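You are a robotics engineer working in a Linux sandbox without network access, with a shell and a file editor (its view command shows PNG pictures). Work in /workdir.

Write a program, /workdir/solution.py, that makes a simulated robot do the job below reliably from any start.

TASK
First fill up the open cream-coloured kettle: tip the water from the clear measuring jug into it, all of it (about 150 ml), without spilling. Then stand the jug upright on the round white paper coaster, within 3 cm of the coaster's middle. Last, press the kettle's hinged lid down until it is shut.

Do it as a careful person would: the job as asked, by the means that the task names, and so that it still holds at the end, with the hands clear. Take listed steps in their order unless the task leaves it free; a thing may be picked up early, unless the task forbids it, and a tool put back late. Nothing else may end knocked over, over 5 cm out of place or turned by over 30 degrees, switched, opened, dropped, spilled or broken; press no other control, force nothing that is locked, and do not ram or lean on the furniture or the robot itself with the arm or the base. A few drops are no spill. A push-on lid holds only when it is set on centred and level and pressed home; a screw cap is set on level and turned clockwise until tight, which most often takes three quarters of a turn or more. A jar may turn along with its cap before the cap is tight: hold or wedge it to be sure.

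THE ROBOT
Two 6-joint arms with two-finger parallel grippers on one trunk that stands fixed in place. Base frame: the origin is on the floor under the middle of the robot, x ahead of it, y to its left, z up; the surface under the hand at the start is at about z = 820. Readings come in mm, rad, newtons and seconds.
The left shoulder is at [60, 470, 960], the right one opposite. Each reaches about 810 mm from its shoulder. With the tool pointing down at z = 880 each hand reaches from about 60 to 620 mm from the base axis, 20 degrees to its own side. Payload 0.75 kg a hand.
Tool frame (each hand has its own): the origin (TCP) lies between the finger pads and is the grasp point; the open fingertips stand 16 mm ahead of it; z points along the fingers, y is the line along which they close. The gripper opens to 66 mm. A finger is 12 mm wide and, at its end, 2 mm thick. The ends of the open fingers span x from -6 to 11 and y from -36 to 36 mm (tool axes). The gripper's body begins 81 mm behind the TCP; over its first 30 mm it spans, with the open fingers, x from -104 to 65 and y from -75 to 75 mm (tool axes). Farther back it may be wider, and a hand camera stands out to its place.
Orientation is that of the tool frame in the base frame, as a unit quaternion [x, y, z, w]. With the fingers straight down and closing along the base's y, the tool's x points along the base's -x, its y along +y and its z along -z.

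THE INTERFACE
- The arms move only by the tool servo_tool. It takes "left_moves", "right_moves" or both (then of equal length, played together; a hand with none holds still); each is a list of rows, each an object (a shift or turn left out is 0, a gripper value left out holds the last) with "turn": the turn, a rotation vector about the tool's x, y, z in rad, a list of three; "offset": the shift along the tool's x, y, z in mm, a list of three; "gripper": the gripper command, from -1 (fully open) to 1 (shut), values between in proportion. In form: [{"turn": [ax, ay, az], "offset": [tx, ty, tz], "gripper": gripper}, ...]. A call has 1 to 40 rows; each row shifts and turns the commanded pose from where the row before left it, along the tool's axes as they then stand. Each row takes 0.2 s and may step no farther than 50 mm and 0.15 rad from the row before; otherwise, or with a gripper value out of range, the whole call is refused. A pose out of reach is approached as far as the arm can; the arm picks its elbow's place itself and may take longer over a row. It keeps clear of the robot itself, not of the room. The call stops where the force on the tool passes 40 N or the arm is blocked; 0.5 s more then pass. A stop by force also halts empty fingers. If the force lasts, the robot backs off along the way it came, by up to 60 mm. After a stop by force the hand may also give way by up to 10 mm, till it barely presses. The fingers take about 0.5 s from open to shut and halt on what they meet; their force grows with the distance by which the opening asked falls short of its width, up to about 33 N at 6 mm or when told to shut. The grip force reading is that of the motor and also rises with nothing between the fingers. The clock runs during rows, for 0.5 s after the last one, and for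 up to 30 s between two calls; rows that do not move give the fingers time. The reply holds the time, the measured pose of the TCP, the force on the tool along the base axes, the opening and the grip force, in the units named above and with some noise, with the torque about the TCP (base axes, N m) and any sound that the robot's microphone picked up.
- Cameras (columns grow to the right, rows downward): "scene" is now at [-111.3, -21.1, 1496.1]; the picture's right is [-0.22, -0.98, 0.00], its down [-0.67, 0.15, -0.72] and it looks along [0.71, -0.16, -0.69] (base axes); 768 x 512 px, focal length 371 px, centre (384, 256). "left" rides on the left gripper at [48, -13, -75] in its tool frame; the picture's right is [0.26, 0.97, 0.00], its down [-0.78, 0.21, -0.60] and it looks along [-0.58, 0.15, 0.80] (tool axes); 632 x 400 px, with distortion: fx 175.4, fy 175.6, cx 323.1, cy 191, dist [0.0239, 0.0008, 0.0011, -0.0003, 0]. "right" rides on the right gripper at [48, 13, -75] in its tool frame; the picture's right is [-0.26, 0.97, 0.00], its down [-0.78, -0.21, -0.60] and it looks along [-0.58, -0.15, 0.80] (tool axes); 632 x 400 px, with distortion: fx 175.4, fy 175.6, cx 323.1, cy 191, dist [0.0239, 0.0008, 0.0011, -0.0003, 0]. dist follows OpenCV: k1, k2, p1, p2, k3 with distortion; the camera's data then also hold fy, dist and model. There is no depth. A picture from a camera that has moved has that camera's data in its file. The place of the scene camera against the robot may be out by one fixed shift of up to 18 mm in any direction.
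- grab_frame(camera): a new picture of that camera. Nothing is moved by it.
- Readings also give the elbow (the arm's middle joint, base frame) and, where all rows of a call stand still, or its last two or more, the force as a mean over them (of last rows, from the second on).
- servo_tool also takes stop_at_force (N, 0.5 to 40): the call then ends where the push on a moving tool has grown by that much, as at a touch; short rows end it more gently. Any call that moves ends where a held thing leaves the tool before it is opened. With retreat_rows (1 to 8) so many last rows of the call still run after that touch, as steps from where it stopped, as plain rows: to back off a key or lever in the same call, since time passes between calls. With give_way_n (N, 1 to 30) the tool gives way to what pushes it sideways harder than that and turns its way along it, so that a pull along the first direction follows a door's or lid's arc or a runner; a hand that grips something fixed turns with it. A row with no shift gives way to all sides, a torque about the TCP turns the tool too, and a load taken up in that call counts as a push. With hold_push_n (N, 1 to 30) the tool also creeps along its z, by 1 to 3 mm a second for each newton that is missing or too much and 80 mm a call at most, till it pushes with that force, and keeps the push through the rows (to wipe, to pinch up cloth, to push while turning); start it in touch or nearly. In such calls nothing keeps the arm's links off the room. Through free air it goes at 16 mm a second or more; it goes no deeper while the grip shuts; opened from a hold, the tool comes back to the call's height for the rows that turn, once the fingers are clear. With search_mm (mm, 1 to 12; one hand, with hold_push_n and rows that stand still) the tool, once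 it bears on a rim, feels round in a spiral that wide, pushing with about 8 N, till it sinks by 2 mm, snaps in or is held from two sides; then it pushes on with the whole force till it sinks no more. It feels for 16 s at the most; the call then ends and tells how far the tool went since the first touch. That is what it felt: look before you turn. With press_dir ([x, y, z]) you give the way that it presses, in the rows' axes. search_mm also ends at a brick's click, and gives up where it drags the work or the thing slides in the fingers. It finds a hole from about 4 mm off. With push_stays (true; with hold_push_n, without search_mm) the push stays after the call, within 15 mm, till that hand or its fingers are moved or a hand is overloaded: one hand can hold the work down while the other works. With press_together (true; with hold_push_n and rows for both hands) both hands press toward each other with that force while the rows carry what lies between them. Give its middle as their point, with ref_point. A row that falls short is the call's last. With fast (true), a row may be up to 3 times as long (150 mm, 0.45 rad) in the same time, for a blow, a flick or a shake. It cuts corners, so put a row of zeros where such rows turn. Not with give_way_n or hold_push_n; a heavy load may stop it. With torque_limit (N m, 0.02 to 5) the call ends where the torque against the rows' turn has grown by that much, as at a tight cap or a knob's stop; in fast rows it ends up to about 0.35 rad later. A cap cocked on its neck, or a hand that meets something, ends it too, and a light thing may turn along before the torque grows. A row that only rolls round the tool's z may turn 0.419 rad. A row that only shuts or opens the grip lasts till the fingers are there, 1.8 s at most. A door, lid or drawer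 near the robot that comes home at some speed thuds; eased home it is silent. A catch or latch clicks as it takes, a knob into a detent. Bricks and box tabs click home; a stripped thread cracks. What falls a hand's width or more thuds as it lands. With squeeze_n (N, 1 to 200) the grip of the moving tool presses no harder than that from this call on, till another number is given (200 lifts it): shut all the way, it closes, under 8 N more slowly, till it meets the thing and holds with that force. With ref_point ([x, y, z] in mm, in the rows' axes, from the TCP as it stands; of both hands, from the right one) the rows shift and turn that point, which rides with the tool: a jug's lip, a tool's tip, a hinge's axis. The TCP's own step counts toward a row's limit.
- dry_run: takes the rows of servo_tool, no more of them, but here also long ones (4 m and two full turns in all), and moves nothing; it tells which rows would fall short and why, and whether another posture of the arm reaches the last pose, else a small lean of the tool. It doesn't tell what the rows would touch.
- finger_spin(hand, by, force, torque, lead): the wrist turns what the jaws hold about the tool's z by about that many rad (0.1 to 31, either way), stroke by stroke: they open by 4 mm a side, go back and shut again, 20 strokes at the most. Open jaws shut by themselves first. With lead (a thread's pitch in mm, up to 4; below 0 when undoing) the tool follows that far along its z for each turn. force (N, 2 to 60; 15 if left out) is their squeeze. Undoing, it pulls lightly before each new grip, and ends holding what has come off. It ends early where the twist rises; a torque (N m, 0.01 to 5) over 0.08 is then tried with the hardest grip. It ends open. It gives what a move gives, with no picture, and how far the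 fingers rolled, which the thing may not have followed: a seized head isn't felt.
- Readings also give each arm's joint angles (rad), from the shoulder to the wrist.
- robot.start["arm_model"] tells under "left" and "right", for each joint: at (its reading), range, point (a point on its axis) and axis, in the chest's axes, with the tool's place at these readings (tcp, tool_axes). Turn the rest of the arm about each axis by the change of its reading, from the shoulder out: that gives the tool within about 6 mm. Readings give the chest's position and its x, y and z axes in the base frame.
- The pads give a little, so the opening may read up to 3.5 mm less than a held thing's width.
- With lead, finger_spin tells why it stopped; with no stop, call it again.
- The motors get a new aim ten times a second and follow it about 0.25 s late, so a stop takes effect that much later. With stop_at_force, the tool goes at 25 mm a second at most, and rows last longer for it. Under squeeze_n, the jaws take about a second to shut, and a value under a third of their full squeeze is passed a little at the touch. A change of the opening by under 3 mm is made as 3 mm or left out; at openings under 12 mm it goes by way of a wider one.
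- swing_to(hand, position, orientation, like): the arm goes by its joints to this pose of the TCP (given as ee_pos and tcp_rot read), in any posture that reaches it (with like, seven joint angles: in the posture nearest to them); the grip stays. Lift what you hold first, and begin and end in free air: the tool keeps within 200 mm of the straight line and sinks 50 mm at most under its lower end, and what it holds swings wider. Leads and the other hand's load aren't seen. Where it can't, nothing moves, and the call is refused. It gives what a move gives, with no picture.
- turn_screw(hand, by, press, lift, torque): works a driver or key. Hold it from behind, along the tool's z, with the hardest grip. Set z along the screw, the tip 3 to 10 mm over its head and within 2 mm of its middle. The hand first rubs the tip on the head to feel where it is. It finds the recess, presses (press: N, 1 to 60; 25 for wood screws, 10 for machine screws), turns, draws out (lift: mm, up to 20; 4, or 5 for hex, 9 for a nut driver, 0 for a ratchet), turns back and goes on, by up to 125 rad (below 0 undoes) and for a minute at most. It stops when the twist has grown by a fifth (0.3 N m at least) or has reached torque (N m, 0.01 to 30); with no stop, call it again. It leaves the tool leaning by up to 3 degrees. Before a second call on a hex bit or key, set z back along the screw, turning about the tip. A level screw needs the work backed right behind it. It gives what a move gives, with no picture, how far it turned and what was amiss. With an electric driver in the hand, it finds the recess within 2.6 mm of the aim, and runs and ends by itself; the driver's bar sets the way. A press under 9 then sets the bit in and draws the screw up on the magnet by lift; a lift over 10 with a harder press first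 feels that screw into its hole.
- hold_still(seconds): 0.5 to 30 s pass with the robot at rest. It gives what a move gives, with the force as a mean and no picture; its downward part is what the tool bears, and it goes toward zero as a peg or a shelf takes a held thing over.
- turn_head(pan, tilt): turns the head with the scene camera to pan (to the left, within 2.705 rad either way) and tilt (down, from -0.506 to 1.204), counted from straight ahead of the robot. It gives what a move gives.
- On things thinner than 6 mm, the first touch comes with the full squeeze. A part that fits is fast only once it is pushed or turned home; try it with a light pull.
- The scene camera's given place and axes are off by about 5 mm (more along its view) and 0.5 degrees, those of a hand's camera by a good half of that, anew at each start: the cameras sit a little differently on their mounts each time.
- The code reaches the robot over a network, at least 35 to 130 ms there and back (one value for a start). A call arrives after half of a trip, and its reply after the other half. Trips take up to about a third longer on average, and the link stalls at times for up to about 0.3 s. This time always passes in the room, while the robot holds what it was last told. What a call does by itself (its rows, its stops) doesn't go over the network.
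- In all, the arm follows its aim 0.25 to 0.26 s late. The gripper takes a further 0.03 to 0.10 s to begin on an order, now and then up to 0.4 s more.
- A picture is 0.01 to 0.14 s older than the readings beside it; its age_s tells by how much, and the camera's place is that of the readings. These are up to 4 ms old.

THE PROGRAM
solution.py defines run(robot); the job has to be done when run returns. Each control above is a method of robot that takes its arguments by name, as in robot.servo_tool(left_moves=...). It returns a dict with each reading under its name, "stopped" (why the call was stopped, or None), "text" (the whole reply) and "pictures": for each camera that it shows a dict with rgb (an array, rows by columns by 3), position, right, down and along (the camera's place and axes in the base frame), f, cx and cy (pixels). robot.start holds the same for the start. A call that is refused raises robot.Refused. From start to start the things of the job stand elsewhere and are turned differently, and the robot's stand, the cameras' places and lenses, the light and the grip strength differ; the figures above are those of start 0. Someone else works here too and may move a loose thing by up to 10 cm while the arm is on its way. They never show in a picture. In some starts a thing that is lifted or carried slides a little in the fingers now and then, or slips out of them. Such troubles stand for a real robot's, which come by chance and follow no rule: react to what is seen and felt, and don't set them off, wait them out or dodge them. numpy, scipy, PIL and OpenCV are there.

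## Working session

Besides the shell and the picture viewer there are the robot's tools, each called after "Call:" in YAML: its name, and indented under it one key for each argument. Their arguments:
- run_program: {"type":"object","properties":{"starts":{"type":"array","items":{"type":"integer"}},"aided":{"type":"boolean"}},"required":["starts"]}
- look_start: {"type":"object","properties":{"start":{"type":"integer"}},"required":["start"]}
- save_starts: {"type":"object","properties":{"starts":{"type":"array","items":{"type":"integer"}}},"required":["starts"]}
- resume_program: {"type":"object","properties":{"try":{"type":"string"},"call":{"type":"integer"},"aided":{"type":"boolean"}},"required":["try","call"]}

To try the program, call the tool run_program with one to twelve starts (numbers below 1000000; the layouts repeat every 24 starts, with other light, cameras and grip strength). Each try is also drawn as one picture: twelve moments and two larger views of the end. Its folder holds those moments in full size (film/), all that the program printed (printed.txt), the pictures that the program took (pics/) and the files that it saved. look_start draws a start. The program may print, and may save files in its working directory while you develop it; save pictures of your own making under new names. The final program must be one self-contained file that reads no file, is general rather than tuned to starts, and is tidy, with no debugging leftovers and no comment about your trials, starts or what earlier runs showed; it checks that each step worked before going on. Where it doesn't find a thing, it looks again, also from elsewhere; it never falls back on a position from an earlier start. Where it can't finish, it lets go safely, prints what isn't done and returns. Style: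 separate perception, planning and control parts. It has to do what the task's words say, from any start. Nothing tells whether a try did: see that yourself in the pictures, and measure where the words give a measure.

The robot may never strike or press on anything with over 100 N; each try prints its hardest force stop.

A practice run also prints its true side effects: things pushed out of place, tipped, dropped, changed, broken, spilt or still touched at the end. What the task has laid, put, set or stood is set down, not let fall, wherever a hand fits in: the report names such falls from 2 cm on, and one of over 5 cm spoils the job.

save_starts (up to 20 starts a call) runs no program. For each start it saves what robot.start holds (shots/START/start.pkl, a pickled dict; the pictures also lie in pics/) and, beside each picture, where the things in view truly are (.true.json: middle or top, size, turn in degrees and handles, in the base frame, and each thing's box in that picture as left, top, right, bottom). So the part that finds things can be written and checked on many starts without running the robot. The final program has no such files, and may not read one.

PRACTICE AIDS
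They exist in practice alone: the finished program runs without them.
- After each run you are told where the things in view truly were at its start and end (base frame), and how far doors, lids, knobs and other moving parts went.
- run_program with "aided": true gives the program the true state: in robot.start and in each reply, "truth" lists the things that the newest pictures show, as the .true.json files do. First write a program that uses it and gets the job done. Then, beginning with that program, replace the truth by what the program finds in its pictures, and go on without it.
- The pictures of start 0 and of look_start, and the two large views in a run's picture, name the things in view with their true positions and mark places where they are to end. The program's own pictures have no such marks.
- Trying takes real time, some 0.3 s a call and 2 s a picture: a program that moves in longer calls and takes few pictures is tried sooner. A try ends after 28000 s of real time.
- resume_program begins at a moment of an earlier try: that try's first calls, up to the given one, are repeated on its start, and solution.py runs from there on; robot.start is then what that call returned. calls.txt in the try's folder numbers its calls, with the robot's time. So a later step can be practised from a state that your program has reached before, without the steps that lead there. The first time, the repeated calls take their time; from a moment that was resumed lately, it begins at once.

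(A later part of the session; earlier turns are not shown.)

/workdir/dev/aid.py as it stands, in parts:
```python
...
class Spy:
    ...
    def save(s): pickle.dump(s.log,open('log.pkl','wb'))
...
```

View /workdir/m1.png

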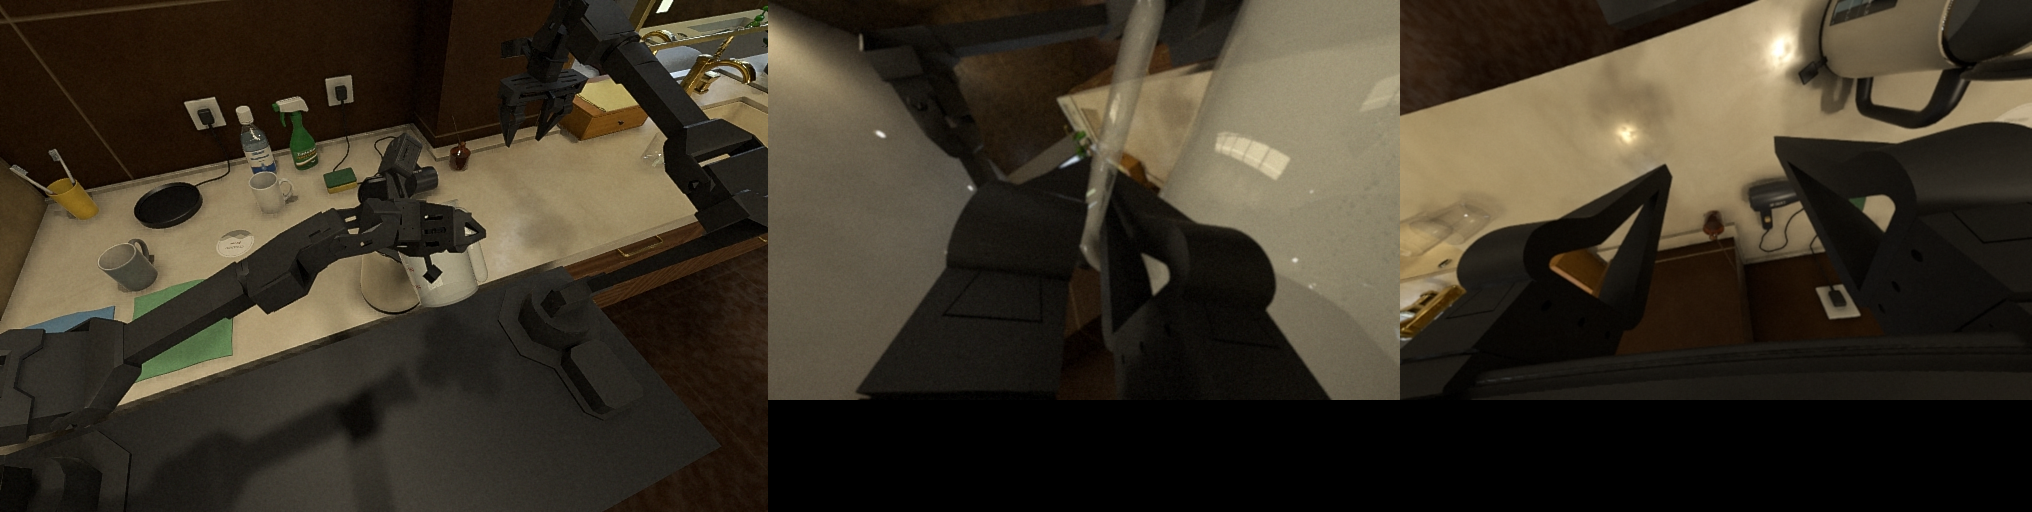

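Call:
run_program:
  starts: [348,349,350,351,352,353,354,355,356,357,358,359]

```text
start 348: the program ran to its end; ended at 323 s after 183 calls; force stops 0; side effects: none; picture: runs/030_start348/film.png
truly, at the start (base frame, mm): measuring jug middle [452.0, 130.0, 892.0], turned -90.0 degrees; kettle middle [543.0, -237.0, 918.0], turned -49.0 degrees; right coaster top [735.0, 217.0, 820.0], turned 141.0 degrees; kettle lid middle [557.0, -253.0, 1076.0], turned to 81.8 degrees (shut 0.0, open 82.0); make-up mirror arm middle [582.0, 632.0, 1380.0], turned to 60.0 degrees (shut 0.0, open 60.0); kettle switch middle [486.0, -318.0, 842.0], turned to 0.0 degrees (shut 0.0, open 14.0); cleaning cloth middle [497.0, 348.0, 823.0], its own corners [[387.0, 463.0, 823.0], [381.0, 245.0, 823.0], [601.0, 238.0, 823.0], [607.0, 456.0, 823.0]], 100% lying open; mirror cloth middle [497.0, 608.0, 823.0], its own corners [[387.0, 723.0, 823.0], [380.0, 506.0, 823.0], [600.0, 498.0, 823.0], [607.0, 715.0, 823.0]], 100% lying open
truly, at the end (base frame, mm): measuring jug middle [734.0, 230.0, 893.0], turned 94.0 degrees; kettle middle [543.0, -237.0, 918.0], turned -49.0 degrees; kettle lid middle [525.0, -215.0, 1019.0], turned to -0.0 degrees (shut 0.0, open 82.0); make-up mirror arm middle [582.0, 632.0, 1380.0], turned to 60.0 degrees (shut 0.0, open 60.0); kettle switch middle [486.0, -318.0, 842.0], turned to 0.0 degrees (shut 0.0, open 14.0); mirror cloth middle [497.0, 608.0, 823.0], its own corners [[387.0, 723.0, 823.0], [380.0, 506.0, 823.0], [600.0, 498.0, 823.0], [607.0, 715.0, 823.0]], 100% lying open; cleaning cloth middle [497.0, 348.0, 823.0], its own corners [[387.0, 463.0, 823.0], [381.0, 245.0, 823.0], [601.0, 238.0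, 823.0], [607.0, 456.0, 823.0]], 100% lying open
truly, parts that move: kettle lid turns from 0 (shut) to 82 (open) degrees: 81.8 at the start, -0 to 81.8 on the way, -0 at the end; make-up mirror arm turns from 0 (shut) to 60 (open) degrees: 60 at the start, 60 to 60 on the way, 60 at the end; kettle switch turns from 0 (shut) to 14 (open) degrees: 0 at the start, 0 to 0 on the way, 0 at the end; top linen drawer slides from 0 (shut) to 360 (open) mm: 0 at the start, 0 to 0 on the way, 0 at the end; small spray bottle trigger turns from 0 (shut) to 20 (open) degrees: -0 at the start, -0 to -0 on the way, -0 at the end; hair dryer switch slides from 0 (shut) to 16 (open) mm: -0 at the start, -0 to -0 on the way, -0 at the end
Done: fill the kettle
Done: stand the jug on the coaster
Done: shut the lid
Done: see that the jug is still on the coaster

start 349: the program ran to its end; ended at 238 s after 133 calls; force stops 0; side effects: none; picture: runs/030_start349/film.png
truly, at the start (base frame, mm): measuring jug middle [447.0, 196.0, 892.0], turned -90.0 degrees; kettle middle [473.0, -65.0, 918.0], turned 98.0 degrees; right coaster top [611.0, 250.0, 820.0], turned -111.0 degrees; kettle lid middle [469.0, -43.0, 1076.0], turned to 81.8 degrees (shut 0.0, open 82.0); cleaning cloth middle [497.0, 448.0, 823.0], its own corners [[387.0, 563.0, 823.0], [381.0, 345.0, 823.0], [601.0, 338.0, 823.0], [607.0, 556.0, 823.0]], 100% lying open; make-up mirror arm middle [582.0, 732.0, 1380.0], turned to 60.0 degrees (shut 0.0, open 60.0)
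truly, at the end (base frame, mm): measuring jug middle [615.0, 234.0, 893.0], turned -90.0 degrees; kettle middle [473.0, -65.0, 918.0], turned 98.0 degrees; right coaster top [611.0, 250.0, 820.0], turned -111.0 degrees; kettle lid middle [476.0, -93.0, 1019.0], turned to -0.0 degrees (shut 0.0, open 82.0); cleaning cloth middle [497.0, 448.0, 823.0], its own corners [[387.0, 563.0, 823.0], [381.0, 345.0, 823.0], [601.0, 338.0, 823.0], [607.0, 556.0, 823.0]], 100% lying open; make-up mirror arm middle [582.0, 732.0, 1380.0], turned to 60.0 degrees (shut 0.0, open 60.0); mirror cloth middle [497.0, 708.0, 823.0], its own corners [[387.0, 823.0, 823.0], [380.0, 606.0, 823.0], [600.0, 598.0, 823.0], [607.0, 815.0, 823.0]], 100% lying open
truly, parts that move: kettle lid turns from 0 (shut) to 82 (open) degrees: 81.8 at the start, -0 to 81.8 on the way, -0 at the end; make-up mirror arm turns from 0 (shut) to 60 (open) degrees: 60 at the start, 60 to 60 on the way, 60 at the end; kettle switch turns from 0 (shut) to 14 (open) degrees: 0 at the start, 0 to 0 on the way, 0 at the end; top linen drawer slides from 0 (shut) to 360 (open) mm: 0 at the start, 0 to 0 on the way, 0 at the end; small spray bottle trigger turns from 0 (shut) to 20 (open) degrees: -0 at the start, -0 to -0 on the way, -0 at the end
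Done: fill the kettle
Done: stand the jug on the coaster
Done: shut the lid
Done: see that the jug is still on the coaster

start 350: the program ran to its end; ended at 158 s after 124 calls; force stops 0; side effects: jug tipped; spilled 157 ml or g; jug was dropped, not set down; something was spilt; picture: runs/030_start350/film.png
truly, at the start (base frame, mm): measuring jug middle [519.0, 83.0, 892.0], turned -90.0 degrees; kettle middle [355.0, -161.0, 918.0], turned -115.0 degrees; right coaster top [664.0, 221.0, 820.0], turned -77.0 degrees; kettle lid middle [346.0, -181.0, 1076.0], turned to 81.8 degrees (shut 0.0, open 82.0); cleaning cloth middle [397.0, 348.0, 823.0], its own corners [[287.0, 463.0, 823.0], [281.0, 245.0, 823.0], [501.0, 238.0, 823.0], [507.0, 456.0, 823.0]], 100% lying open; mirror cloth middle [397.0, 608.0, 823.0], its own corners [[287.0, 723.0, 823.0], [280.0, 506.0, 823.0], [500.0, 498.0, 823.0], [507.0, 715.0, 823.0]], 100% lying open; mug middle [580.0, 440.0, 867.0], turned -20.0 degrees
truly, at the end (base frame, mm): measuring jug middle [476.0, 40.0, 868.0], turned 78.0 degrees; kettle middle [353.0, -164.0, 918.0], turned -115.0 degrees; right coaster top [664.0, 221.0, 820.0], turned -77.0 degrees; kettle lid middle [344.0, -184.0, 1076.0], turned to 81.7 degrees (shut 0.0, open 82.0); cleaning cloth middle [397.0, 348.0, 823.0], its own corners [[287.0, 463.0, 823.0], [281.0, 245.0, 823.0], [501.0, 238.0, 823.0], [507.0, 456.0, 823.0]], 100% lying open; mirror cloth middle [397.0, 608.0, 823.0], its own corners [[287.0, 723.0, 823.0], [280.0, 506.0, 823.0], [500.0, 498.0, 823.0], [507.0, 715.0, 823.0]], 100% lying open; mug middle [580.0, 440.0, 867.0], turned -20.0 degrees
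truly, parts that move: kettle lid turns from 0 (shut) to 82 (open) degrees: 81.8 at the start, 81.7 to 81.8 on the way, 81.7 at the end; small spray bottle trigger turns from 0 (shut) to 20 (open) degrees: -0 at the start, -0 to -0 on the way, -0 at the end; top linen drawer slides from 0 (shut) to 360 (open) mm: 0 at the start, 0 to 0 on the way, 0 at the end; kettle switch turns from 0 (shut) to 14 (open) degrees: 0 at the start, 0 to 0 on the way, 0 at the end
Trouble: stopped in row 17 (left hand): the held thing left the tool; the commanded pose is now the measured one
Trouble: the upright jug or the kettle was not found
Trouble: the upright jug or the kettle was not found
Trouble: the upright jug or the kettle was not found
Trouble: the upright jug or the kettle was not found
Trouble: the upright jug or the kettle was not found
Trouble: the upright jug or the kettle was not found
Trouble: the upright jug or the kettle was not found
Trouble: the upright jug or the kettle was not found
Trouble: the upright jug or the kettle was not found
Trouble: the upright jug or the kettle was not found
Not done: fill the kettle; stand the jug on the coaster; shut the lid; see that the jug is still on the coaster

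start 351: the program ran to its end; ended at 146 s after 75 calls; force stops 0; side effects: none; picture: runs/030_start351/film.png
truly, at the start (base frame, mm): measuring jug middle [310.0, 208.0, 892.0], turned -90.0 degrees; kettle middle [374.0, -128.0, 918.0], turned -60.0 degrees; right coaster top [595.0, 344.0, 820.0], turned -65.0 degrees; kettle lid middle [385.0, -147.0, 1076.0], turned to 81.8 degrees (shut 0.0, open 82.0); cleaning cloth middle [397.0, 448.0, 823.0], its own corners [[287.0, 563.0, 823.0], [281.0, 345.0, 823.0], [501.0, 338.0, 823.0], [507.0, 556.0, 823.0]], 100% lying open; mug middle [580.0, 540.0, 867.0], turned -20.0 degrees; kettle switch middle [303.0, -198.0, 842.0], turned to 0.0 degrees (shut 0.0, open 14.0); mirror cloth middle [397.0, 708.0, 823.0], its own corners [[287.0, 823.0, 823.0], [280.0, 606.0, 823.0], [500.0, 598.0, 823.0], [507.0, 815.0, 823.0]], 100% lying open
truly, at the end (base frame, mm): measuring jug middle [594.0, 344.0, 893.0], turned -161.0 degrees; kettle middle [374.0, -128.0, 918.0], turned -60.0 degrees; kettle lid middle [360.0, -104.0, 1019.0], turned to -0.0 degrees (shut 0.0, open 82.0); cleaning cloth middle [397.0, 448.0, 823.0], its own corners [[287.0, 563.0, 823.0], [281.0, 345.0, 823.0], [501.0, 338.0, 823.0], [507.0, 556.0, 823.0]], 100% lying open; kettle switch middle [303.0, -198.0, 842.0], turned to 0.0 degrees (shut 0.0, open 14.0); mug middle [580.0, 540.0, 867.0], turned -20.0 degrees; mirror cloth middle [397.0, 708.0, 823.0], its own corners [[287.0, 823.0, 823.0], [280.0, 606.0, 823.0], [500.0, 598.0, 823.0], [507.0, 815.0, 823.0]], 100% lying open
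truly, parts that move: kettle lid turns from 0 (shut) to 82 (open) degrees: 81.8 at the start, -0 to 81.8 on the way, -0 at the end; kettle switch turns from 0 (shut) to 14 (open) degrees: 0 at the start, 0 to 0 on the way, 0 at the end; top linen drawer slides from 0 (shut) to 360 (open) mm: 0 at the start, 0 to 0 on the way, 0 at the end; small spray bottle trigger turns from 0 (shut) to 20 (open) degrees: -0 at the start, -0 to -0 on the way, -0 at the end; make-up mirror arm turns from 0 (shut) to 60 (open) degrees: 60 at the start, 60 to 60 on the way, 60 at the end; hair dryer switch slides from 0 (shut) to 16 (open) mm: -0 at the start, -0 to -0 on the way, -0 at the end
Done: fill the kettle
Done: stand the jug on the coaster
Done: shut the lid
Done: see that the jug is still on the coaster

start 352: the program ran to its end; ended at 188 s after 107 calls; force stops 0; side effects: none; picture: runs/030_start352/film.png
truly, at the start (base frame, mm): measuring jug middle [300.0, 146.0, 892.0], turned -90.0 degrees; kettle middle [416.0, -77.0, 918.0], turned 97.0 degrees; right coaster top [624.0, 272.0, 820.0], turned 76.0 degrees; kettle lid middle [413.0, -55.0, 1076.0], turned to 81.8 degrees (shut 0.0, open 82.0); cleaning cloth middle [347.0, 398.0, 823.0], its own corners [[237.0, 513.0, 823.0], [231.0, 295.0, 823.0], [451.0, 288.0, 823.0], [457.0, 506.0, 823.0]], 100% lying open; mug middle [530.0, 490.0, 867.0], turned -20.0 degrees; mirror cloth middle [347.0, 658.0, 823.0], its own corners [[237.0, 773.0, 823.0], [230.0, 556.0, 823.0], [450.0, 548.0, 823.0], [457.0, 765.0, 823.0]], 100% lying open; spent reed middle [650.0, -452.0, 917.0], turned -90.0 degrees
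truly, at the end (base frame, mm): measuring jug middle [612.0, 264.0, 893.0], turned -129.0 degrees; kettle middle [416.0, -77.0, 918.0], turned 97.0 degrees; kettle lid middle [419.0, -105.0, 1019.0], turned to -0.0 degrees (shut 0.0, open 82.0); cleaning cloth middle [347.0, 398.0, 823.0], its own corners [[237.0, 513.0, 823.0], [231.0, 295.0, 823.0], [451.0, 288.0, 823.0], [457.0, 506.0, 823.0]], 100% lying open; mug middle [530.0, 490.0, 867.0], turned -20.0 degrees; mirror cloth middle [347.0, 658.0, 823.0], its own corners [[237.0, 773.0, 823.0], [230.0, 556.0, 823.0], [450.0, 548.0, 823.0], [457.0, 765.0, 823.0]], 100% lying open; spent reed middle [650.0, -452.0, 917.0], turned -90.0 degrees
truly, parts that move: kettle lid turns from 0 (shut) to 82 (open) degrees: 81.8 at the start, -0 to 81.8 on the way, -0 at the end; kettle switch turns from 0 (shut) to 14 (open) degrees: 0 at the start, 0 to 0 on the way, 0 at the end; top linen drawer slides from 0 (shut) to 360 (open) mm: 0 at the start, 0 to 0 on the way, 0 at the end; make-up mirror arm turns from 0 (shut) to 60 (open) degrees: 60 at the start, 60 to 60 on the way, 60 at the end; make-up mirror turns from 0 (shut) to 35 (open) degrees: -0 at the start, -0 to -0 on the way, -0 at the end; small spray bottle trigger turns from 0 (shut) to 20 (open) degrees: -0 at the start, -0 to -0 on the way, -0 at the end; hair dryer switch slides from 0 (shut) to 16 (open) mm: -0 at the start, -0 to -0 on the way, -0 at the end
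Done: fill the kettle
Done: stand the jug on the coaster
Done: shut the lid
Done: see that the jug is still on the coaster

start 353: the program ran to its end; ended at 139 s after 75 calls; force stops 0; side effects: none; picture: runs/030_start353/film.png
truly, at the start (base frame, mm): measuring jug middle [324.0, 157.0, 892.0], turned -90.0 degrees; kettle middle [394.0, -77.0, 918.0], turned -56.0 degrees; kettle lid middle [406.0, -95.0, 1076.0], turned to 81.8 degrees (shut 0.0, open 82.0); cleaning cloth middle [347.0, 398.0, 823.0], its own corners [[237.0, 513.0, 823.0], [231.0, 295.0, 823.0], [451.0, 288.0, 823.0], [457.0, 506.0, 823.0]], 100% lying open; mug middle [530.0, 490.0, 867.0], turned -20.0 degrees; mirror cloth middle [347.0, 658.0, 823.0], its own corners [[237.0, 773.0, 823.0], [230.0, 556.0, 823.0], [450.0, 548.0, 823.0], [457.0, 765.0, 823.0]], 100% lying open; spent reed middle [650.0, -452.0, 917.0], turned -90.0 degrees; kettle switch middle [327.0, -151.0, 842.0], turned to 0.0 degrees (shut 0.0, open 14.0)
truly, at the end (base frame, mm): measuring jug middle [489.0, 174.0, 893.0], turned -180.0 degrees; kettle middle [394.0, -77.0, 918.0], turned -56.0 degrees; right coaster top [495.0, 175.0, 820.0], turned -113.0 degrees; kettle lid middle [378.0, -54.0, 1019.0], turned to -0.0 degrees (shut 0.0, open 82.0); cleaning cloth middle [347.0, 398.0, 823.0], its own corners [[237.0, 513.0, 823.0], [231.0, 295.0, 823.0], [451.0, 288.0, 823.0], [457.0, 506.0, 823.0]], 100% lying open; mug middle [530.0, 490.0, 867.0], turned -20.0 degrees; mirror cloth middle [347.0, 658.0, 823.0], its own corners [[237.0, 773.0, 823.0], [230.0, 556.0, 823.0], [450.0, 548.0, 823.0], [457.0, 765.0, 823.0]], 100% lying open; spent reed middle [650.0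, -452.0, 917.0], turned -90.0 degrees
truly, parts that move: kettle lid turns from 0 (shut) to 82 (open) degrees: 81.8 at the start, -0 to 81.8 on the way, -0 at the end; kettle switch turns from 0 (shut) to 14 (open) degrees: 0 at the start, 0 to 0 on the way, 0 at the end; hair dryer switch slides from 0 (shut) to 16 (open) mm: -0 at the start, -0 to -0 on the way, -0 at the end; small spray bottle trigger turns from 0 (shut) to 20 (open) degrees: -0 at the start, -0 to -0 on the way, -0 at the end
Done: fill the kettle
Done: stand the jug on the coaster
Done: shut the lid
Done: see that the jug is still on the coaster

start 354: the program ran to its end; ended at 183 s after 105 calls; force stops 0; side effects: none; picture: runs/030_start354/film.png
truly, at the start (base frame, mm): measuring jug middle [422.0, 127.0, 892.0], turned -90.0 degrees; kettle middle [358.0, -115.0, 918.0], turned -61.0 degrees; right coaster top [570.0, 162.0, 820.0], turned -18.0 degrees; kettle lid middle [369.0, -133.0, 1076.0], turned to 81.8 degrees (shut 0.0, open 82.0); cleaning cloth middle [397.0, 348.0, 823.0], its own corners [[287.0, 463.0, 823.0], [281.0, 245.0, 823.0], [501.0, 238.0, 823.0], [507.0, 456.0, 823.0]], 100% lying open; mirror cloth middle [397.0, 608.0, 823.0], its own corners [[287.0, 723.0, 823.0], [280.0, 506.0, 823.0], [500.0, 498.0, 823.0], [507.0, 715.0, 823.0]], 100% lying open; mug middle [580.0, 440.0, 867.0], turned -20.0 degrees; kettle switch middle [285.0, -182.0, 842.0], turned to 0.0 degrees (shut 0.0, open 14.0)
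truly, at the end (base frame, mm): measuring jug middle [561.0, 164.0, 893.0], turned -170.0 degrees; kettle middle [358.0, -115.0, 918.0], turned -61.0 degrees; kettle lid middle [345.0, -90.0, 1019.0], turned to -0.0 degrees (shut 0.0, open 82.0); cleaning cloth middle [397.0, 348.0, 823.0], its own corners [[287.0, 463.0, 823.0], [281.0, 245.0, 823.0], [501.0, 238.0, 823.0], [507.0, 456.0, 823.0]], 100% lying open; mirror cloth middle [397.0, 608.0, 823.0], its own corners [[287.0, 723.0, 823.0], [280.0, 506.0, 823.0], [500.0, 498.0, 823.0], [507.0, 715.0, 823.0]], 100% lying open; mug middle [580.0, 440.0, 867.0], turned -20.0 degrees; kettle switch middle [285.0, -182.0, 842.0], turned to 0.0 degrees (shut 0.0, open 14.0)
truly, parts that move: kettle lid turns from 0 (shut) to 82 (open) degrees: 81.8 at the start, -0 to 81.8 on the way, -0 at the end; kettle switch turns from 0 (shut) to 14 (open) degrees: 0 at the start, 0 to 0 on the way, 0 at the end; top linen drawer slides from 0 (shut) to 360 (open) mm: 0 at the start, 0 to 0 on the way, 0 at the end; small spray bottle trigger turns from 0 (shut) to 20 (open) degrees: -0 at the start, -0 to -0 on the way, -0 at the end
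Done: fill the kettle
Done: stand the jug on the coaster
Done: shut the lid
Done: see that the jug is still on the coaster

start 355: the program ran to its end; ended at 239 s after 130 calls; force stops 0; side effects: none; picture: runs/030_start355/film.png
truly, at the start (base frame, mm): measuring jug middle [492.0, 191.0, 892.0], turned -90.0 degrees; kettle middle [456.0, -77.0, 918.0], turned 131.0 degrees; kettle lid middle [442.0, -61.0, 1076.0], turned to 81.8 degrees (shut 0.0, open 82.0); cleaning cloth middle [447.0, 398.0, 823.0], its own corners [[337.0, 513.0, 823.0], [331.0, 295.0, 823.0], [551.0, 288.0, 823.0], [557.0, 506.0, 823.0]], 100% lying open; mirror cloth middle [447.0, 658.0, 823.0], its own corners [[337.0, 773.0, 823.0], [330.0, 556.0, 823.0], [550.0, 548.0, 823.0], [557.0, 765.0, 823.0]], 100% lying open; mug middle [630.0, 490.0, 867.0], turned -20.0 degrees
truly, at the end (base frame, mm): measuring jug middle [657.0, 185.0, 893.0], turned -105.0 degrees; kettle middle [456.0, -77.0, 918.0], turned 131.0 degrees; kettle lid middle [474.0, -99.0, 1019.0], turned to -0.0 degrees (shut 0.0, open 82.0); cleaning cloth middle [447.0, 398.0, 823.0], its own corners [[337.0, 513.0, 823.0], [331.0, 295.0, 823.0], [551.0, 288.0, 823.0], [557.0, 506.0, 823.0]], 100% lying open; mirror cloth middle [447.0, 658.0, 823.0], its own corners [[337.0, 773.0, 823.0], [330.0, 556.0, 823.0], [550.0, 548.0, 823.0], [557.0, 765.0, 823.0]], 100% lying open; mug middle [630.0, 490.0, 867.0], turned -20.0 degrees
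truly, parts that move: kettle lid turns from 0 (shut) to 82 (open) degrees: 81.8 at the start, -0 to 81.8 on the way, -0 at the end; kettle switch turns from 0 (shut) to 14 (open) degrees: 0 at the start, 0 to 0 on the way, 0 at the end; top linen drawer slides from 0 (shut) to 360 (open) mm: 0 at the start, 0 to 0 on the way, 0 at the end; small spray bottle trigger turns from 0 (shut) to 20 (open) degrees: -0 at the start, -0 to -0 on the way, -0 at the end; make-up mirror arm turns from 0 (shut) to 60 (open) degrees: 60 at the start, 60 to 60 on the way, 60 at the end; hair dryer switch slides from 0 (shut) to 16 (open) mm: -0 at the start, -0 to -0 on the way, -0 at the end
Done: fill the kettle
Done: stand the jug on the coaster
Done: shut the lid
Done: see that the jug is still on the coaster

start 356: the program ran to its end; ended at 146 s after 78 calls; force stops 0; side effects: none; picture: runs/030_start356/film.png
truly, at the start (base frame, mm): measuring jug middle [369.0, 184.0, 892.0], turned -90.0 degrees; kettle middle [386.0, -123.0, 918.0], turned -15.0 degrees; right coaster top [602.0, 335.0, 820.0], turned -54.0 degrees; kettle lid middle [408.0, -128.0, 1076.0], turned to 81.8 degrees (shut 0.0, open 82.0); cleaning cloth middle [347.0, 398.0, 823.0], its own corners [[237.0, 513.0, 823.0], [231.0, 295.0, 823.0], [451.0, 288.0, 823.0], [457.0, 506.0, 823.0]], 100% lying open; mug middle [530.0, 490.0, 867.0], turned -20.0 degrees; mirror cloth middle [347.0, 658.0, 823.0], its own corners [[237.0, 773.0, 823.0], [230.0, 556.0, 823.0], [450.0, 548.0, 823.0], [457.0, 765.0, 823.0]], 100% lying open; kettle switch middle [385.0, -223.0, 842.0], turned to 0.0 degrees (shut 0.0, open 14.0); spent reed middle [650.0, -452.0, 917.0], turned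 -90.0 degrees
truly, at the end (base frame, mm): measuring jug middle [596.0, 329.0, 893.0], turned -141.0 degrees; kettle middle [386.0, -123.0, 918.0], turned -15.0 degrees; right coaster top [602.0, 336.0, 820.0], turned -54.0 degrees; kettle lid middle [359.0, -115.0, 1019.0], turned to -0.0 degrees (shut 0.0, open 82.0); cleaning cloth middle [347.0, 398.0, 823.0], its own corners [[237.0, 513.0, 823.0], [231.0, 295.0, 823.0], [451.0, 288.0, 823.0], [457.0, 506.0, 823.0]], 100% lying open; mug middle [530.0, 490.0, 867.0], turned -20.0 degrees; mirror cloth middle [347.0, 658.0, 823.0], its own corners [[237.0, 773.0, 823.0], [230.0, 556.0, 823.0], [450.0, 548.0, 823.0], [457.0, 765.0, 823.0]], 100% lying open; kettle switch middle [385.0, -223.0, 842.0], turned to 0.0 degrees (shut 0.0, open 14.0); spent reed middle [650.0, -452.0, 917.0], turned -90.0 degrees
truly, parts that move: kettle lid turns from 0 (shut) to 82 (open) degrees: 81.8 at the start, -0 to 81.8 on the way, -0 at the end; kettle switch turns from 0 (shut) to 14 (open) degrees: 0 at the start, 0 to 0 on the way, 0 at the end; hair dryer switch slides from 0 (shut) to 16 (open) mm: -0 at the start, -0 to -0 on the way, -0 at the end; small spray bottle trigger turns from 0 (shut) to 20 (open) degrees: -0 at the start, -0 to -0 on the way, -0 at the end; top linen drawer slides from 0 (shut) to 360 (open) mm: 0 at the start, 0 to 0 on the way, 0 at the end; make-up mirror arm turns from 0 (shut) to 60 (open) degrees: 60 at the start, 60 to 60 on the way, 60 at the end; make-up mirror turns from 0 (shut) to 35 (open) degrees: -0 at the start, -0 to -0 on the way, -0 at the end
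Done: fill the kettle
Done: stand the jug on the coaster
Done: shut the lid
Done: see that the jug is still on the coaster

start 357: the program ran to its end; ended at 188 s after 106 calls; force stops 0; side effects: none; picture: runs/030_start357/film.png
truly, at the start (base frame, mm): measuring jug middle [490.0, 100.0, 892.0], turned -90.0 degrees; kettle middle [419.0, -171.0, 918.0], turned 45.0 degrees; right coaster top [625.0, 280.0, 820.0], turned -20.0 degrees; kettle lid middle [434.0, -155.0, 1076.0], turned to 81.8 degrees (shut 0.0, open 82.0); make-up mirror arm middle [482.0, 632.0, 1380.0], turned to 60.0 degrees (shut 0.0, open 60.0); cleaning cloth middle [397.0, 348.0, 823.0], its own corners [[287.0, 463.0, 823.0], [281.0, 245.0, 823.0], [501.0, 238.0, 823.0], [507.0, 456.0, 823.0]], 100% lying open; mirror cloth middle [397.0, 608.0, 823.0], its own corners [[287.0, 723.0, 823.0], [280.0, 506.0, 823.0], [500.0, 498.0, 823.0], [507.0, 715.0, 823.0]], 100% lying open; mug middle [580.0, 440.0, 867.0], turned -20.0 degrees
truly, at the end (base frame, mm): measuring jug middle [611.0, 285.0, 893.0], turned -92.0 degrees; kettle middle [419.0, -171.0, 918.0], turned 45.0 degrees; right coaster top [624.0, 280.0, 820.0], turned -20.0 degrees; kettle lid middle [399.0, -190.0, 1019.0], turned to -0.0 degrees (shut 0.0, open 82.0); make-up mirror arm middle [482.0, 632.0, 1380.0], turned to 60.0 degrees (shut 0.0, open 60.0); cleaning cloth middle [397.0, 348.0, 823.0], its own corners [[287.0, 463.0, 823.0], [281.0, 245.0, 823.0], [501.0, 238.0, 823.0], [507.0, 456.0, 823.0]], 100% lying open; mirror cloth middle [397.0, 608.0, 823.0], its own corners [[287.0, 723.0, 823.0], [280.0, 506.0, 823.0], [500.0, 498.0, 823.0], [507.0, 715.0, 823.0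]], 100% lying open; mug middle [580.0, 440.0, 867.0], turned -20.0 degrees
truly, parts that move: kettle lid turns from 0 (shut) to 82 (open) degrees: 81.8 at the start, -0 to 81.8 on the way, -0 at the end; make-up mirror arm turns from 0 (shut) to 60 (open) degrees: 60 at the start, 60 to 60 on the way, 60 at the end; kettle switch turns from 0 (shut) to 14 (open) degrees: 0 at the start, 0 to 0 on the way, 0 at the end; make-up mirror turns from 0 (shut) to 35 (open) degrees: -0 at the start, -0 to -0 on the way, -0 at the end; top linen drawer slides from 0 (shut) to 360 (open) mm: 0 at the start, 0 to 0 on the way, 0 at the end; small spray bottle trigger turns from 0 (shut) to 20 (open) degrees: -0 at the start, -0 to -0 on the way, -0 at the end; hair dryer switch slides from 0 (shut) to 16 (open) mm: -0 at the start, -0 to -0 on the way, -0 at the end
Done: fill the kettle
Done: stand the jug on the coaster
Done: shut the lid
Done: see that the jug is still on the coaster

start 358: the program ran to its end; ended at 182 s after 110 calls; force stops 0; side effects: none; picture: runs/030_start358/film.png
truly, at the start (base frame, mm): measuring jug middle [277.0, 132.0, 892.0], turned -90.0 degrees; kettle middle [403.0, -117.0, 918.0], turned 75.0 degrees; right coaster top [482.0, 206.0, 820.0], turned -56.0 degrees; kettle lid middle [409.0, -96.0, 1076.0], turned to 81.8 degrees (shut 0.0, open 82.0); cleaning cloth middle [347.0, 398.0, 823.0], its own corners [[237.0, 513.0, 823.0], [231.0, 295.0, 823.0], [451.0, 288.0, 823.0], [457.0, 506.0, 823.0]], 100% lying open; mug middle [530.0, 490.0, 867.0], turned -20.0 degrees; mirror cloth middle [347.0, 658.0, 823.0], its own corners [[237.0, 773.0, 823.0], [230.0, 556.0, 823.0], [450.0, 548.0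, 823.0], [457.0, 765.0, 823.0]], 100% lying open; spent reed middle [650.0, -452.0, 917.0], turned -90.0 degrees
truly, at the end (base frame, mm): measuring jug middle [477.0, 191.0, 893.0], turned -92.0 degrees; kettle middle [403.0, -117.0, 918.0], turned 75.0 degrees; right coaster top [482.0, 206.0, 820.0], turned -56.0 degrees; kettle lid middle [395.0, -144.0, 1019.0], turned to -0.0 degrees (shut 0.0, open 82.0); cleaning cloth middle [347.0, 398.0, 823.0], its own corners [[237.0, 513.0, 823.0], [231.0, 295.0, 823.0], [451.0, 288.0, 823.0], [457.0, 506.0, 823.0]], 100% lying open; mug middle [530.0, 490.0, 867.0], turned -20.0 degrees; mirror cloth middle [347.0, 658.0, 823.0], its own corners [[237.0, 773.0, 823.0], [230.0, 556.0, 823.0], [450.0, 548.0, 823.0], [457.0, 765.0, 823.0]], 100% lying open; spent reed middle [650.0, -452.0, 917.0], turned -90.0 degrees
truly, parts that move: kettle lid turns from 0 (shut) to 82 (open) degrees: 81.8 at the start, -0 to 81.8 on the way, -0 at the end; kettle switch turns from 0 (shut) to 14 (open) degrees: 0 at the start, 0 to 0 on the way, 0 at the end; make-up mirror arm turns from 0 (shut) to 60 (open) degrees: 60 at the start, 60 to 60 on the way, 60 at the end; make-up mirror turns from 0 (shut) to 35 (open) degrees: -0 at the start, -0 to -0 on the way, -0 at the end; hair dryer switch slides from 0 (shut) to 16 (open) mm: -0 at the start, -0 to -0 on the way, -0 at the end; top linen drawer slides from 0 (shut) to 360 (open) mm: 0 at the start, 0 to 0 on the way, 0 at the end; small spray bottle trigger turns from 0 (shut) to 20 (open) degrees: -0 at the start, -0 to -0 on the way, -0 at the end
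Done: fill the kettle
Done: stand the jug on the coaster
Done: shut the lid
Done: see that the jug is still on the coaster

start 359: the program ran to its end; ended at 199 s after 113 calls; force stops 0; side effects: none; picture: runs/030_start359/film.png
truly, at the start (base frame, mm): measuring jug middle [407.0, 139.0, 892.0], turned -90.0 degrees; kettle middle [390.0, -128.0, 918.0], turned 109.0 degrees; kettle lid middle [382.0, -108.0, 1076.0], turned to 81.8 degrees (shut 0.0, open 82.0); cleaning cloth middle [397.0, 348.0, 823.0], its own corners [[287.0, 463.0, 823.0], [281.0, 245.0, 823.0], [501.0, 238.0, 823.0], [507.0, 456.0, 823.0]], 100% lying open; mirror cloth middle [397.0, 608.0, 823.0], its own corners [[287.0, 723.0, 823.0], [280.0, 506.0, 823.0], [500.0, 498.0, 823.0], [507.0, 715.0, 823.0]], 100% lying open; mug middle [580.0, 440.0, 867.0], turned -20.0 degrees
truly, at the end (base frame, mm): measuring jug middle [543.0, 137.0, 893.0], turned -89.0 degrees; kettle middle [390.0, -128.0, 918.0], turned 109.0 degrees; right coaster top [546.0, 153.0, 820.0], turned -40.0 degrees; kettle lid middle [398.0, -155.0, 1019.0], turned to -0.0 degrees (shut 0.0, open 82.0); cleaning cloth middle [397.0, 348.0, 823.0], its own corners [[287.0, 463.0, 823.0], [281.0, 245.0, 823.0], [501.0, 238.0, 823.0], [507.0, 456.0, 823.0]], 100% lying open; mirror cloth middle [397.0, 608.0, 823.0], its own corners [[287.0, 723.0, 823.0], [280.0, 506.0, 823.0], [500.0, 498.0, 823.0], [507.0, 715.0, 823.0]], 100% lying open; mug middle [580.0, 440.0, 867.0], turned -20.0 degrees
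truly, parts that move: kettle lid turns from 0 (shut) to 82 (open) degrees: 81.8 at the start, -0 to 81.8 on the way, -0 at the end; kettle switch turns from 0 (shut) to 14 (open) degrees: 0 at the start, 0 to 0 on the way, 0 at the end; top linen drawer slides from 0 (shut) to 360 (open) mm: 0 at the start, 0 to 0 on the way, 0 at the end; make-up mirror arm turns from 0 (shut) to 60 (open) degrees: 60 at the start, 60 to 60 on the way, 60 at the end; make-up mirror turns from 0 (shut) to 35 (open) degrees: -0 at the start, -0 to -0 on the way, -0 at the end; small spray bottle trigger turns from 0 (shut) to 20 (open) degrees: -0 at the start, -0 to -0 on the way, -0 at the end
Done: fill the kettle
Done: stand the jug on the coaster
Done: shut the lid
Done: see that the jug is still on the coaster
```

View /workdir/runs/030_start350/film.png

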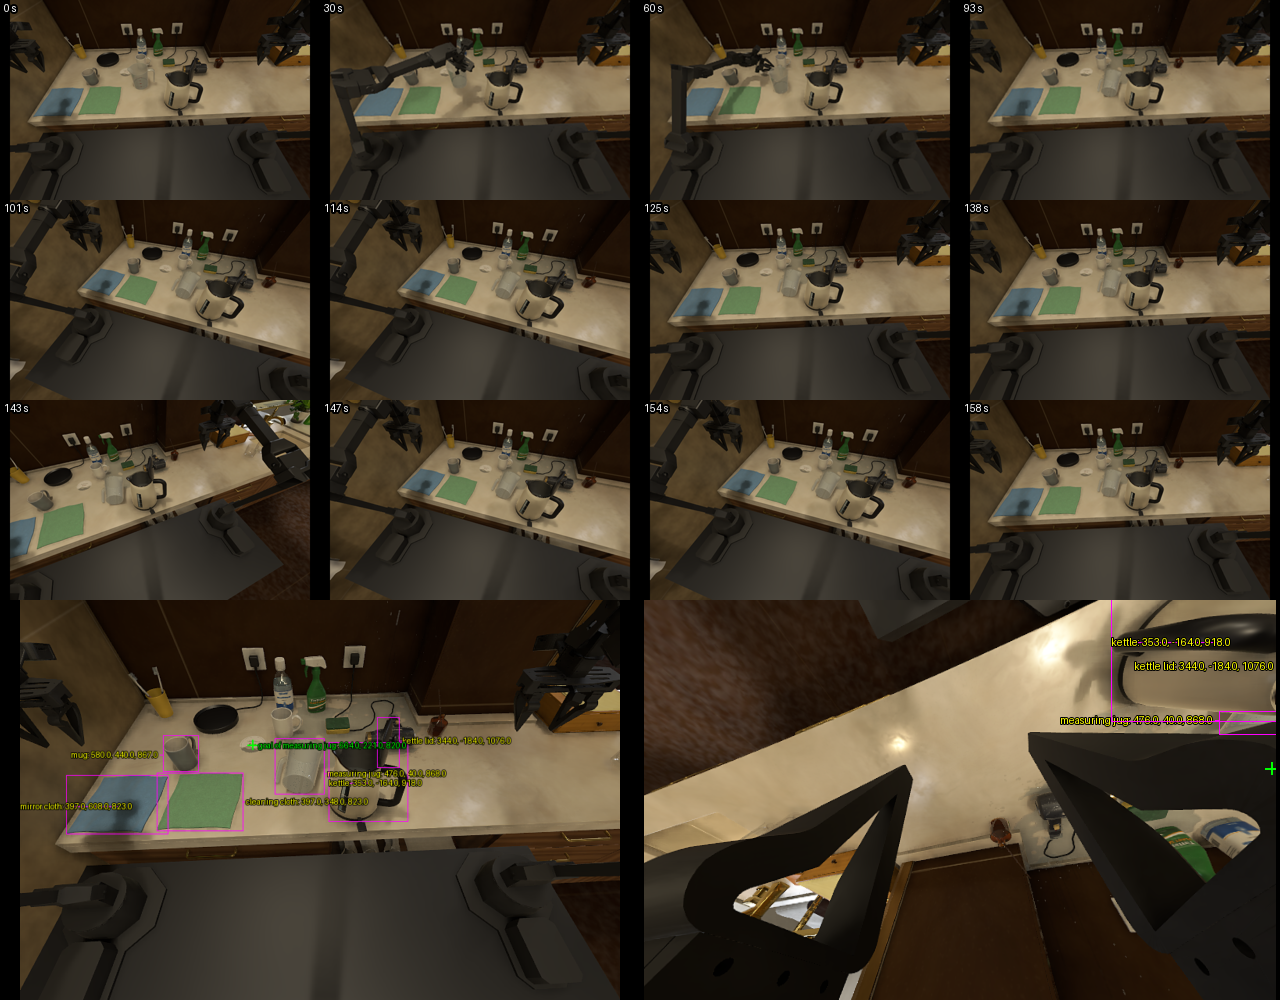

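```bash
cd /workdir && head -48 runs/030_start350/calls.txt && ls runs/030_start350/pics | grep png | head -30; ls runs/030_start350/film
```

```text
1 0.1 s grab_frame
2 9.8 s servo_tool
3 9.9 s grab_frame
4 10.2 s grab_frame
5 14.3 s servo_tool
6 14.4 s grab_frame
7 16.2 s servo_tool
8 16.3 s grab_frame
9 19.1 s servo_tool
10 19.2 s grab_frame
11 21.0 s servo_tool
12 21.1 s grab_frame
13 23.3 s servo_tool
14 24.8 s servo_tool
15 24.9 s grab_frame
16 30.2 s servo_tool
17 30.2 s grab_frame
18 30.5 s grab_frame
19 32.9 s servo_tool
20 33.0 s grab_frame
21 35.2 s servo_tool
22 36.2 s servo_tool
23 37.1 s servo_tool
24 38.1 s servo_tool
25 40.5 s servo_tool
26 43.0 s servo_tool
27 47.2 s servo_tool
28 47.3 s grab_frame
29 54.0 s servo_tool
30 54.1 s grab_frame
31 54.4 s grab_frame
32 57.8 s servo_tool
33 57.9 s grab_frame
34 59.9 s servo_tool
35 59.9 s grab_frame
36 61.7 s servo_tool
37 61.8 s grab_frame
38 64.3 s servo_tool
39 64.3 s grab_frame
40 66.1 s servo_tool
41 68.1 s servo_tool
42 69.4 s servo_tool
43 71.0 s servo_tool
44 73.0 s servo_tool
45 74.3 s servo_tool
46 75.9 s servo_tool
47 75.9 s grab_frame
48 78.0 s servo_tool
000_left.png
000_right.png
000_scene.png
001_scene.png
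004_scene.png
005_left.png
007_left.png
010_left.png
012_left.png
014_left.png
018_left.png
021_left.png
022_scene.png
024_scene.png
034_scene.png
037_scene.png
038_left.png
040_left.png
043_left.png
045_left.png
047_left.png
057_left.png
060_left.png
061_scene.png
068_scene.png
070_scene.png
072_scene.png
074_scene.png
075_scene.png
077_scene.png
00_0s.png
01_30s.png
02_60s.png
03_93s.png
04_101s.png
05_114s.png
06_125s.png
07_138s.png
08_143s.png
09_147s.png
10_154s.png
11_158s.png
```

```bash
cd /workdir && sed -n 48,60p runs/030_start350/calls.txt && python3 - <<'EOF'
from PIL import Image
d='/workdir/runs/030_start350/pics/'
fs=['038_left','045_left','047_left','057_left','060_left','061_scene']
o=Image.new('RGB',(632*3,800))
for k,f in enumerate(fs):
    im=Image.open(d+f+'.png').convert('RGB')
    if 'scene' in f: im=im.crop((200,60,516,260)).resize((632,400))
    o.paste(im,(632*(k%3),400*(k//3)))
o.save('/workdir/m1.png')
EOF
```

```text
48 78.0 s servo_tool
49 78.1 s grab_frame
50 78.3 s grab_frame
51 84.1 s servo_tool
52 86.0 s servo_tool
53 88.4 s servo_tool
54 92.6 s servo_tool
55 92.7 s grab_frame
56 94.6 s turn_head
57 94.6 s grab_frame
58 96.7 s turn_head
59 96.8 s grab_frame
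60 98.5 s turn_head
```

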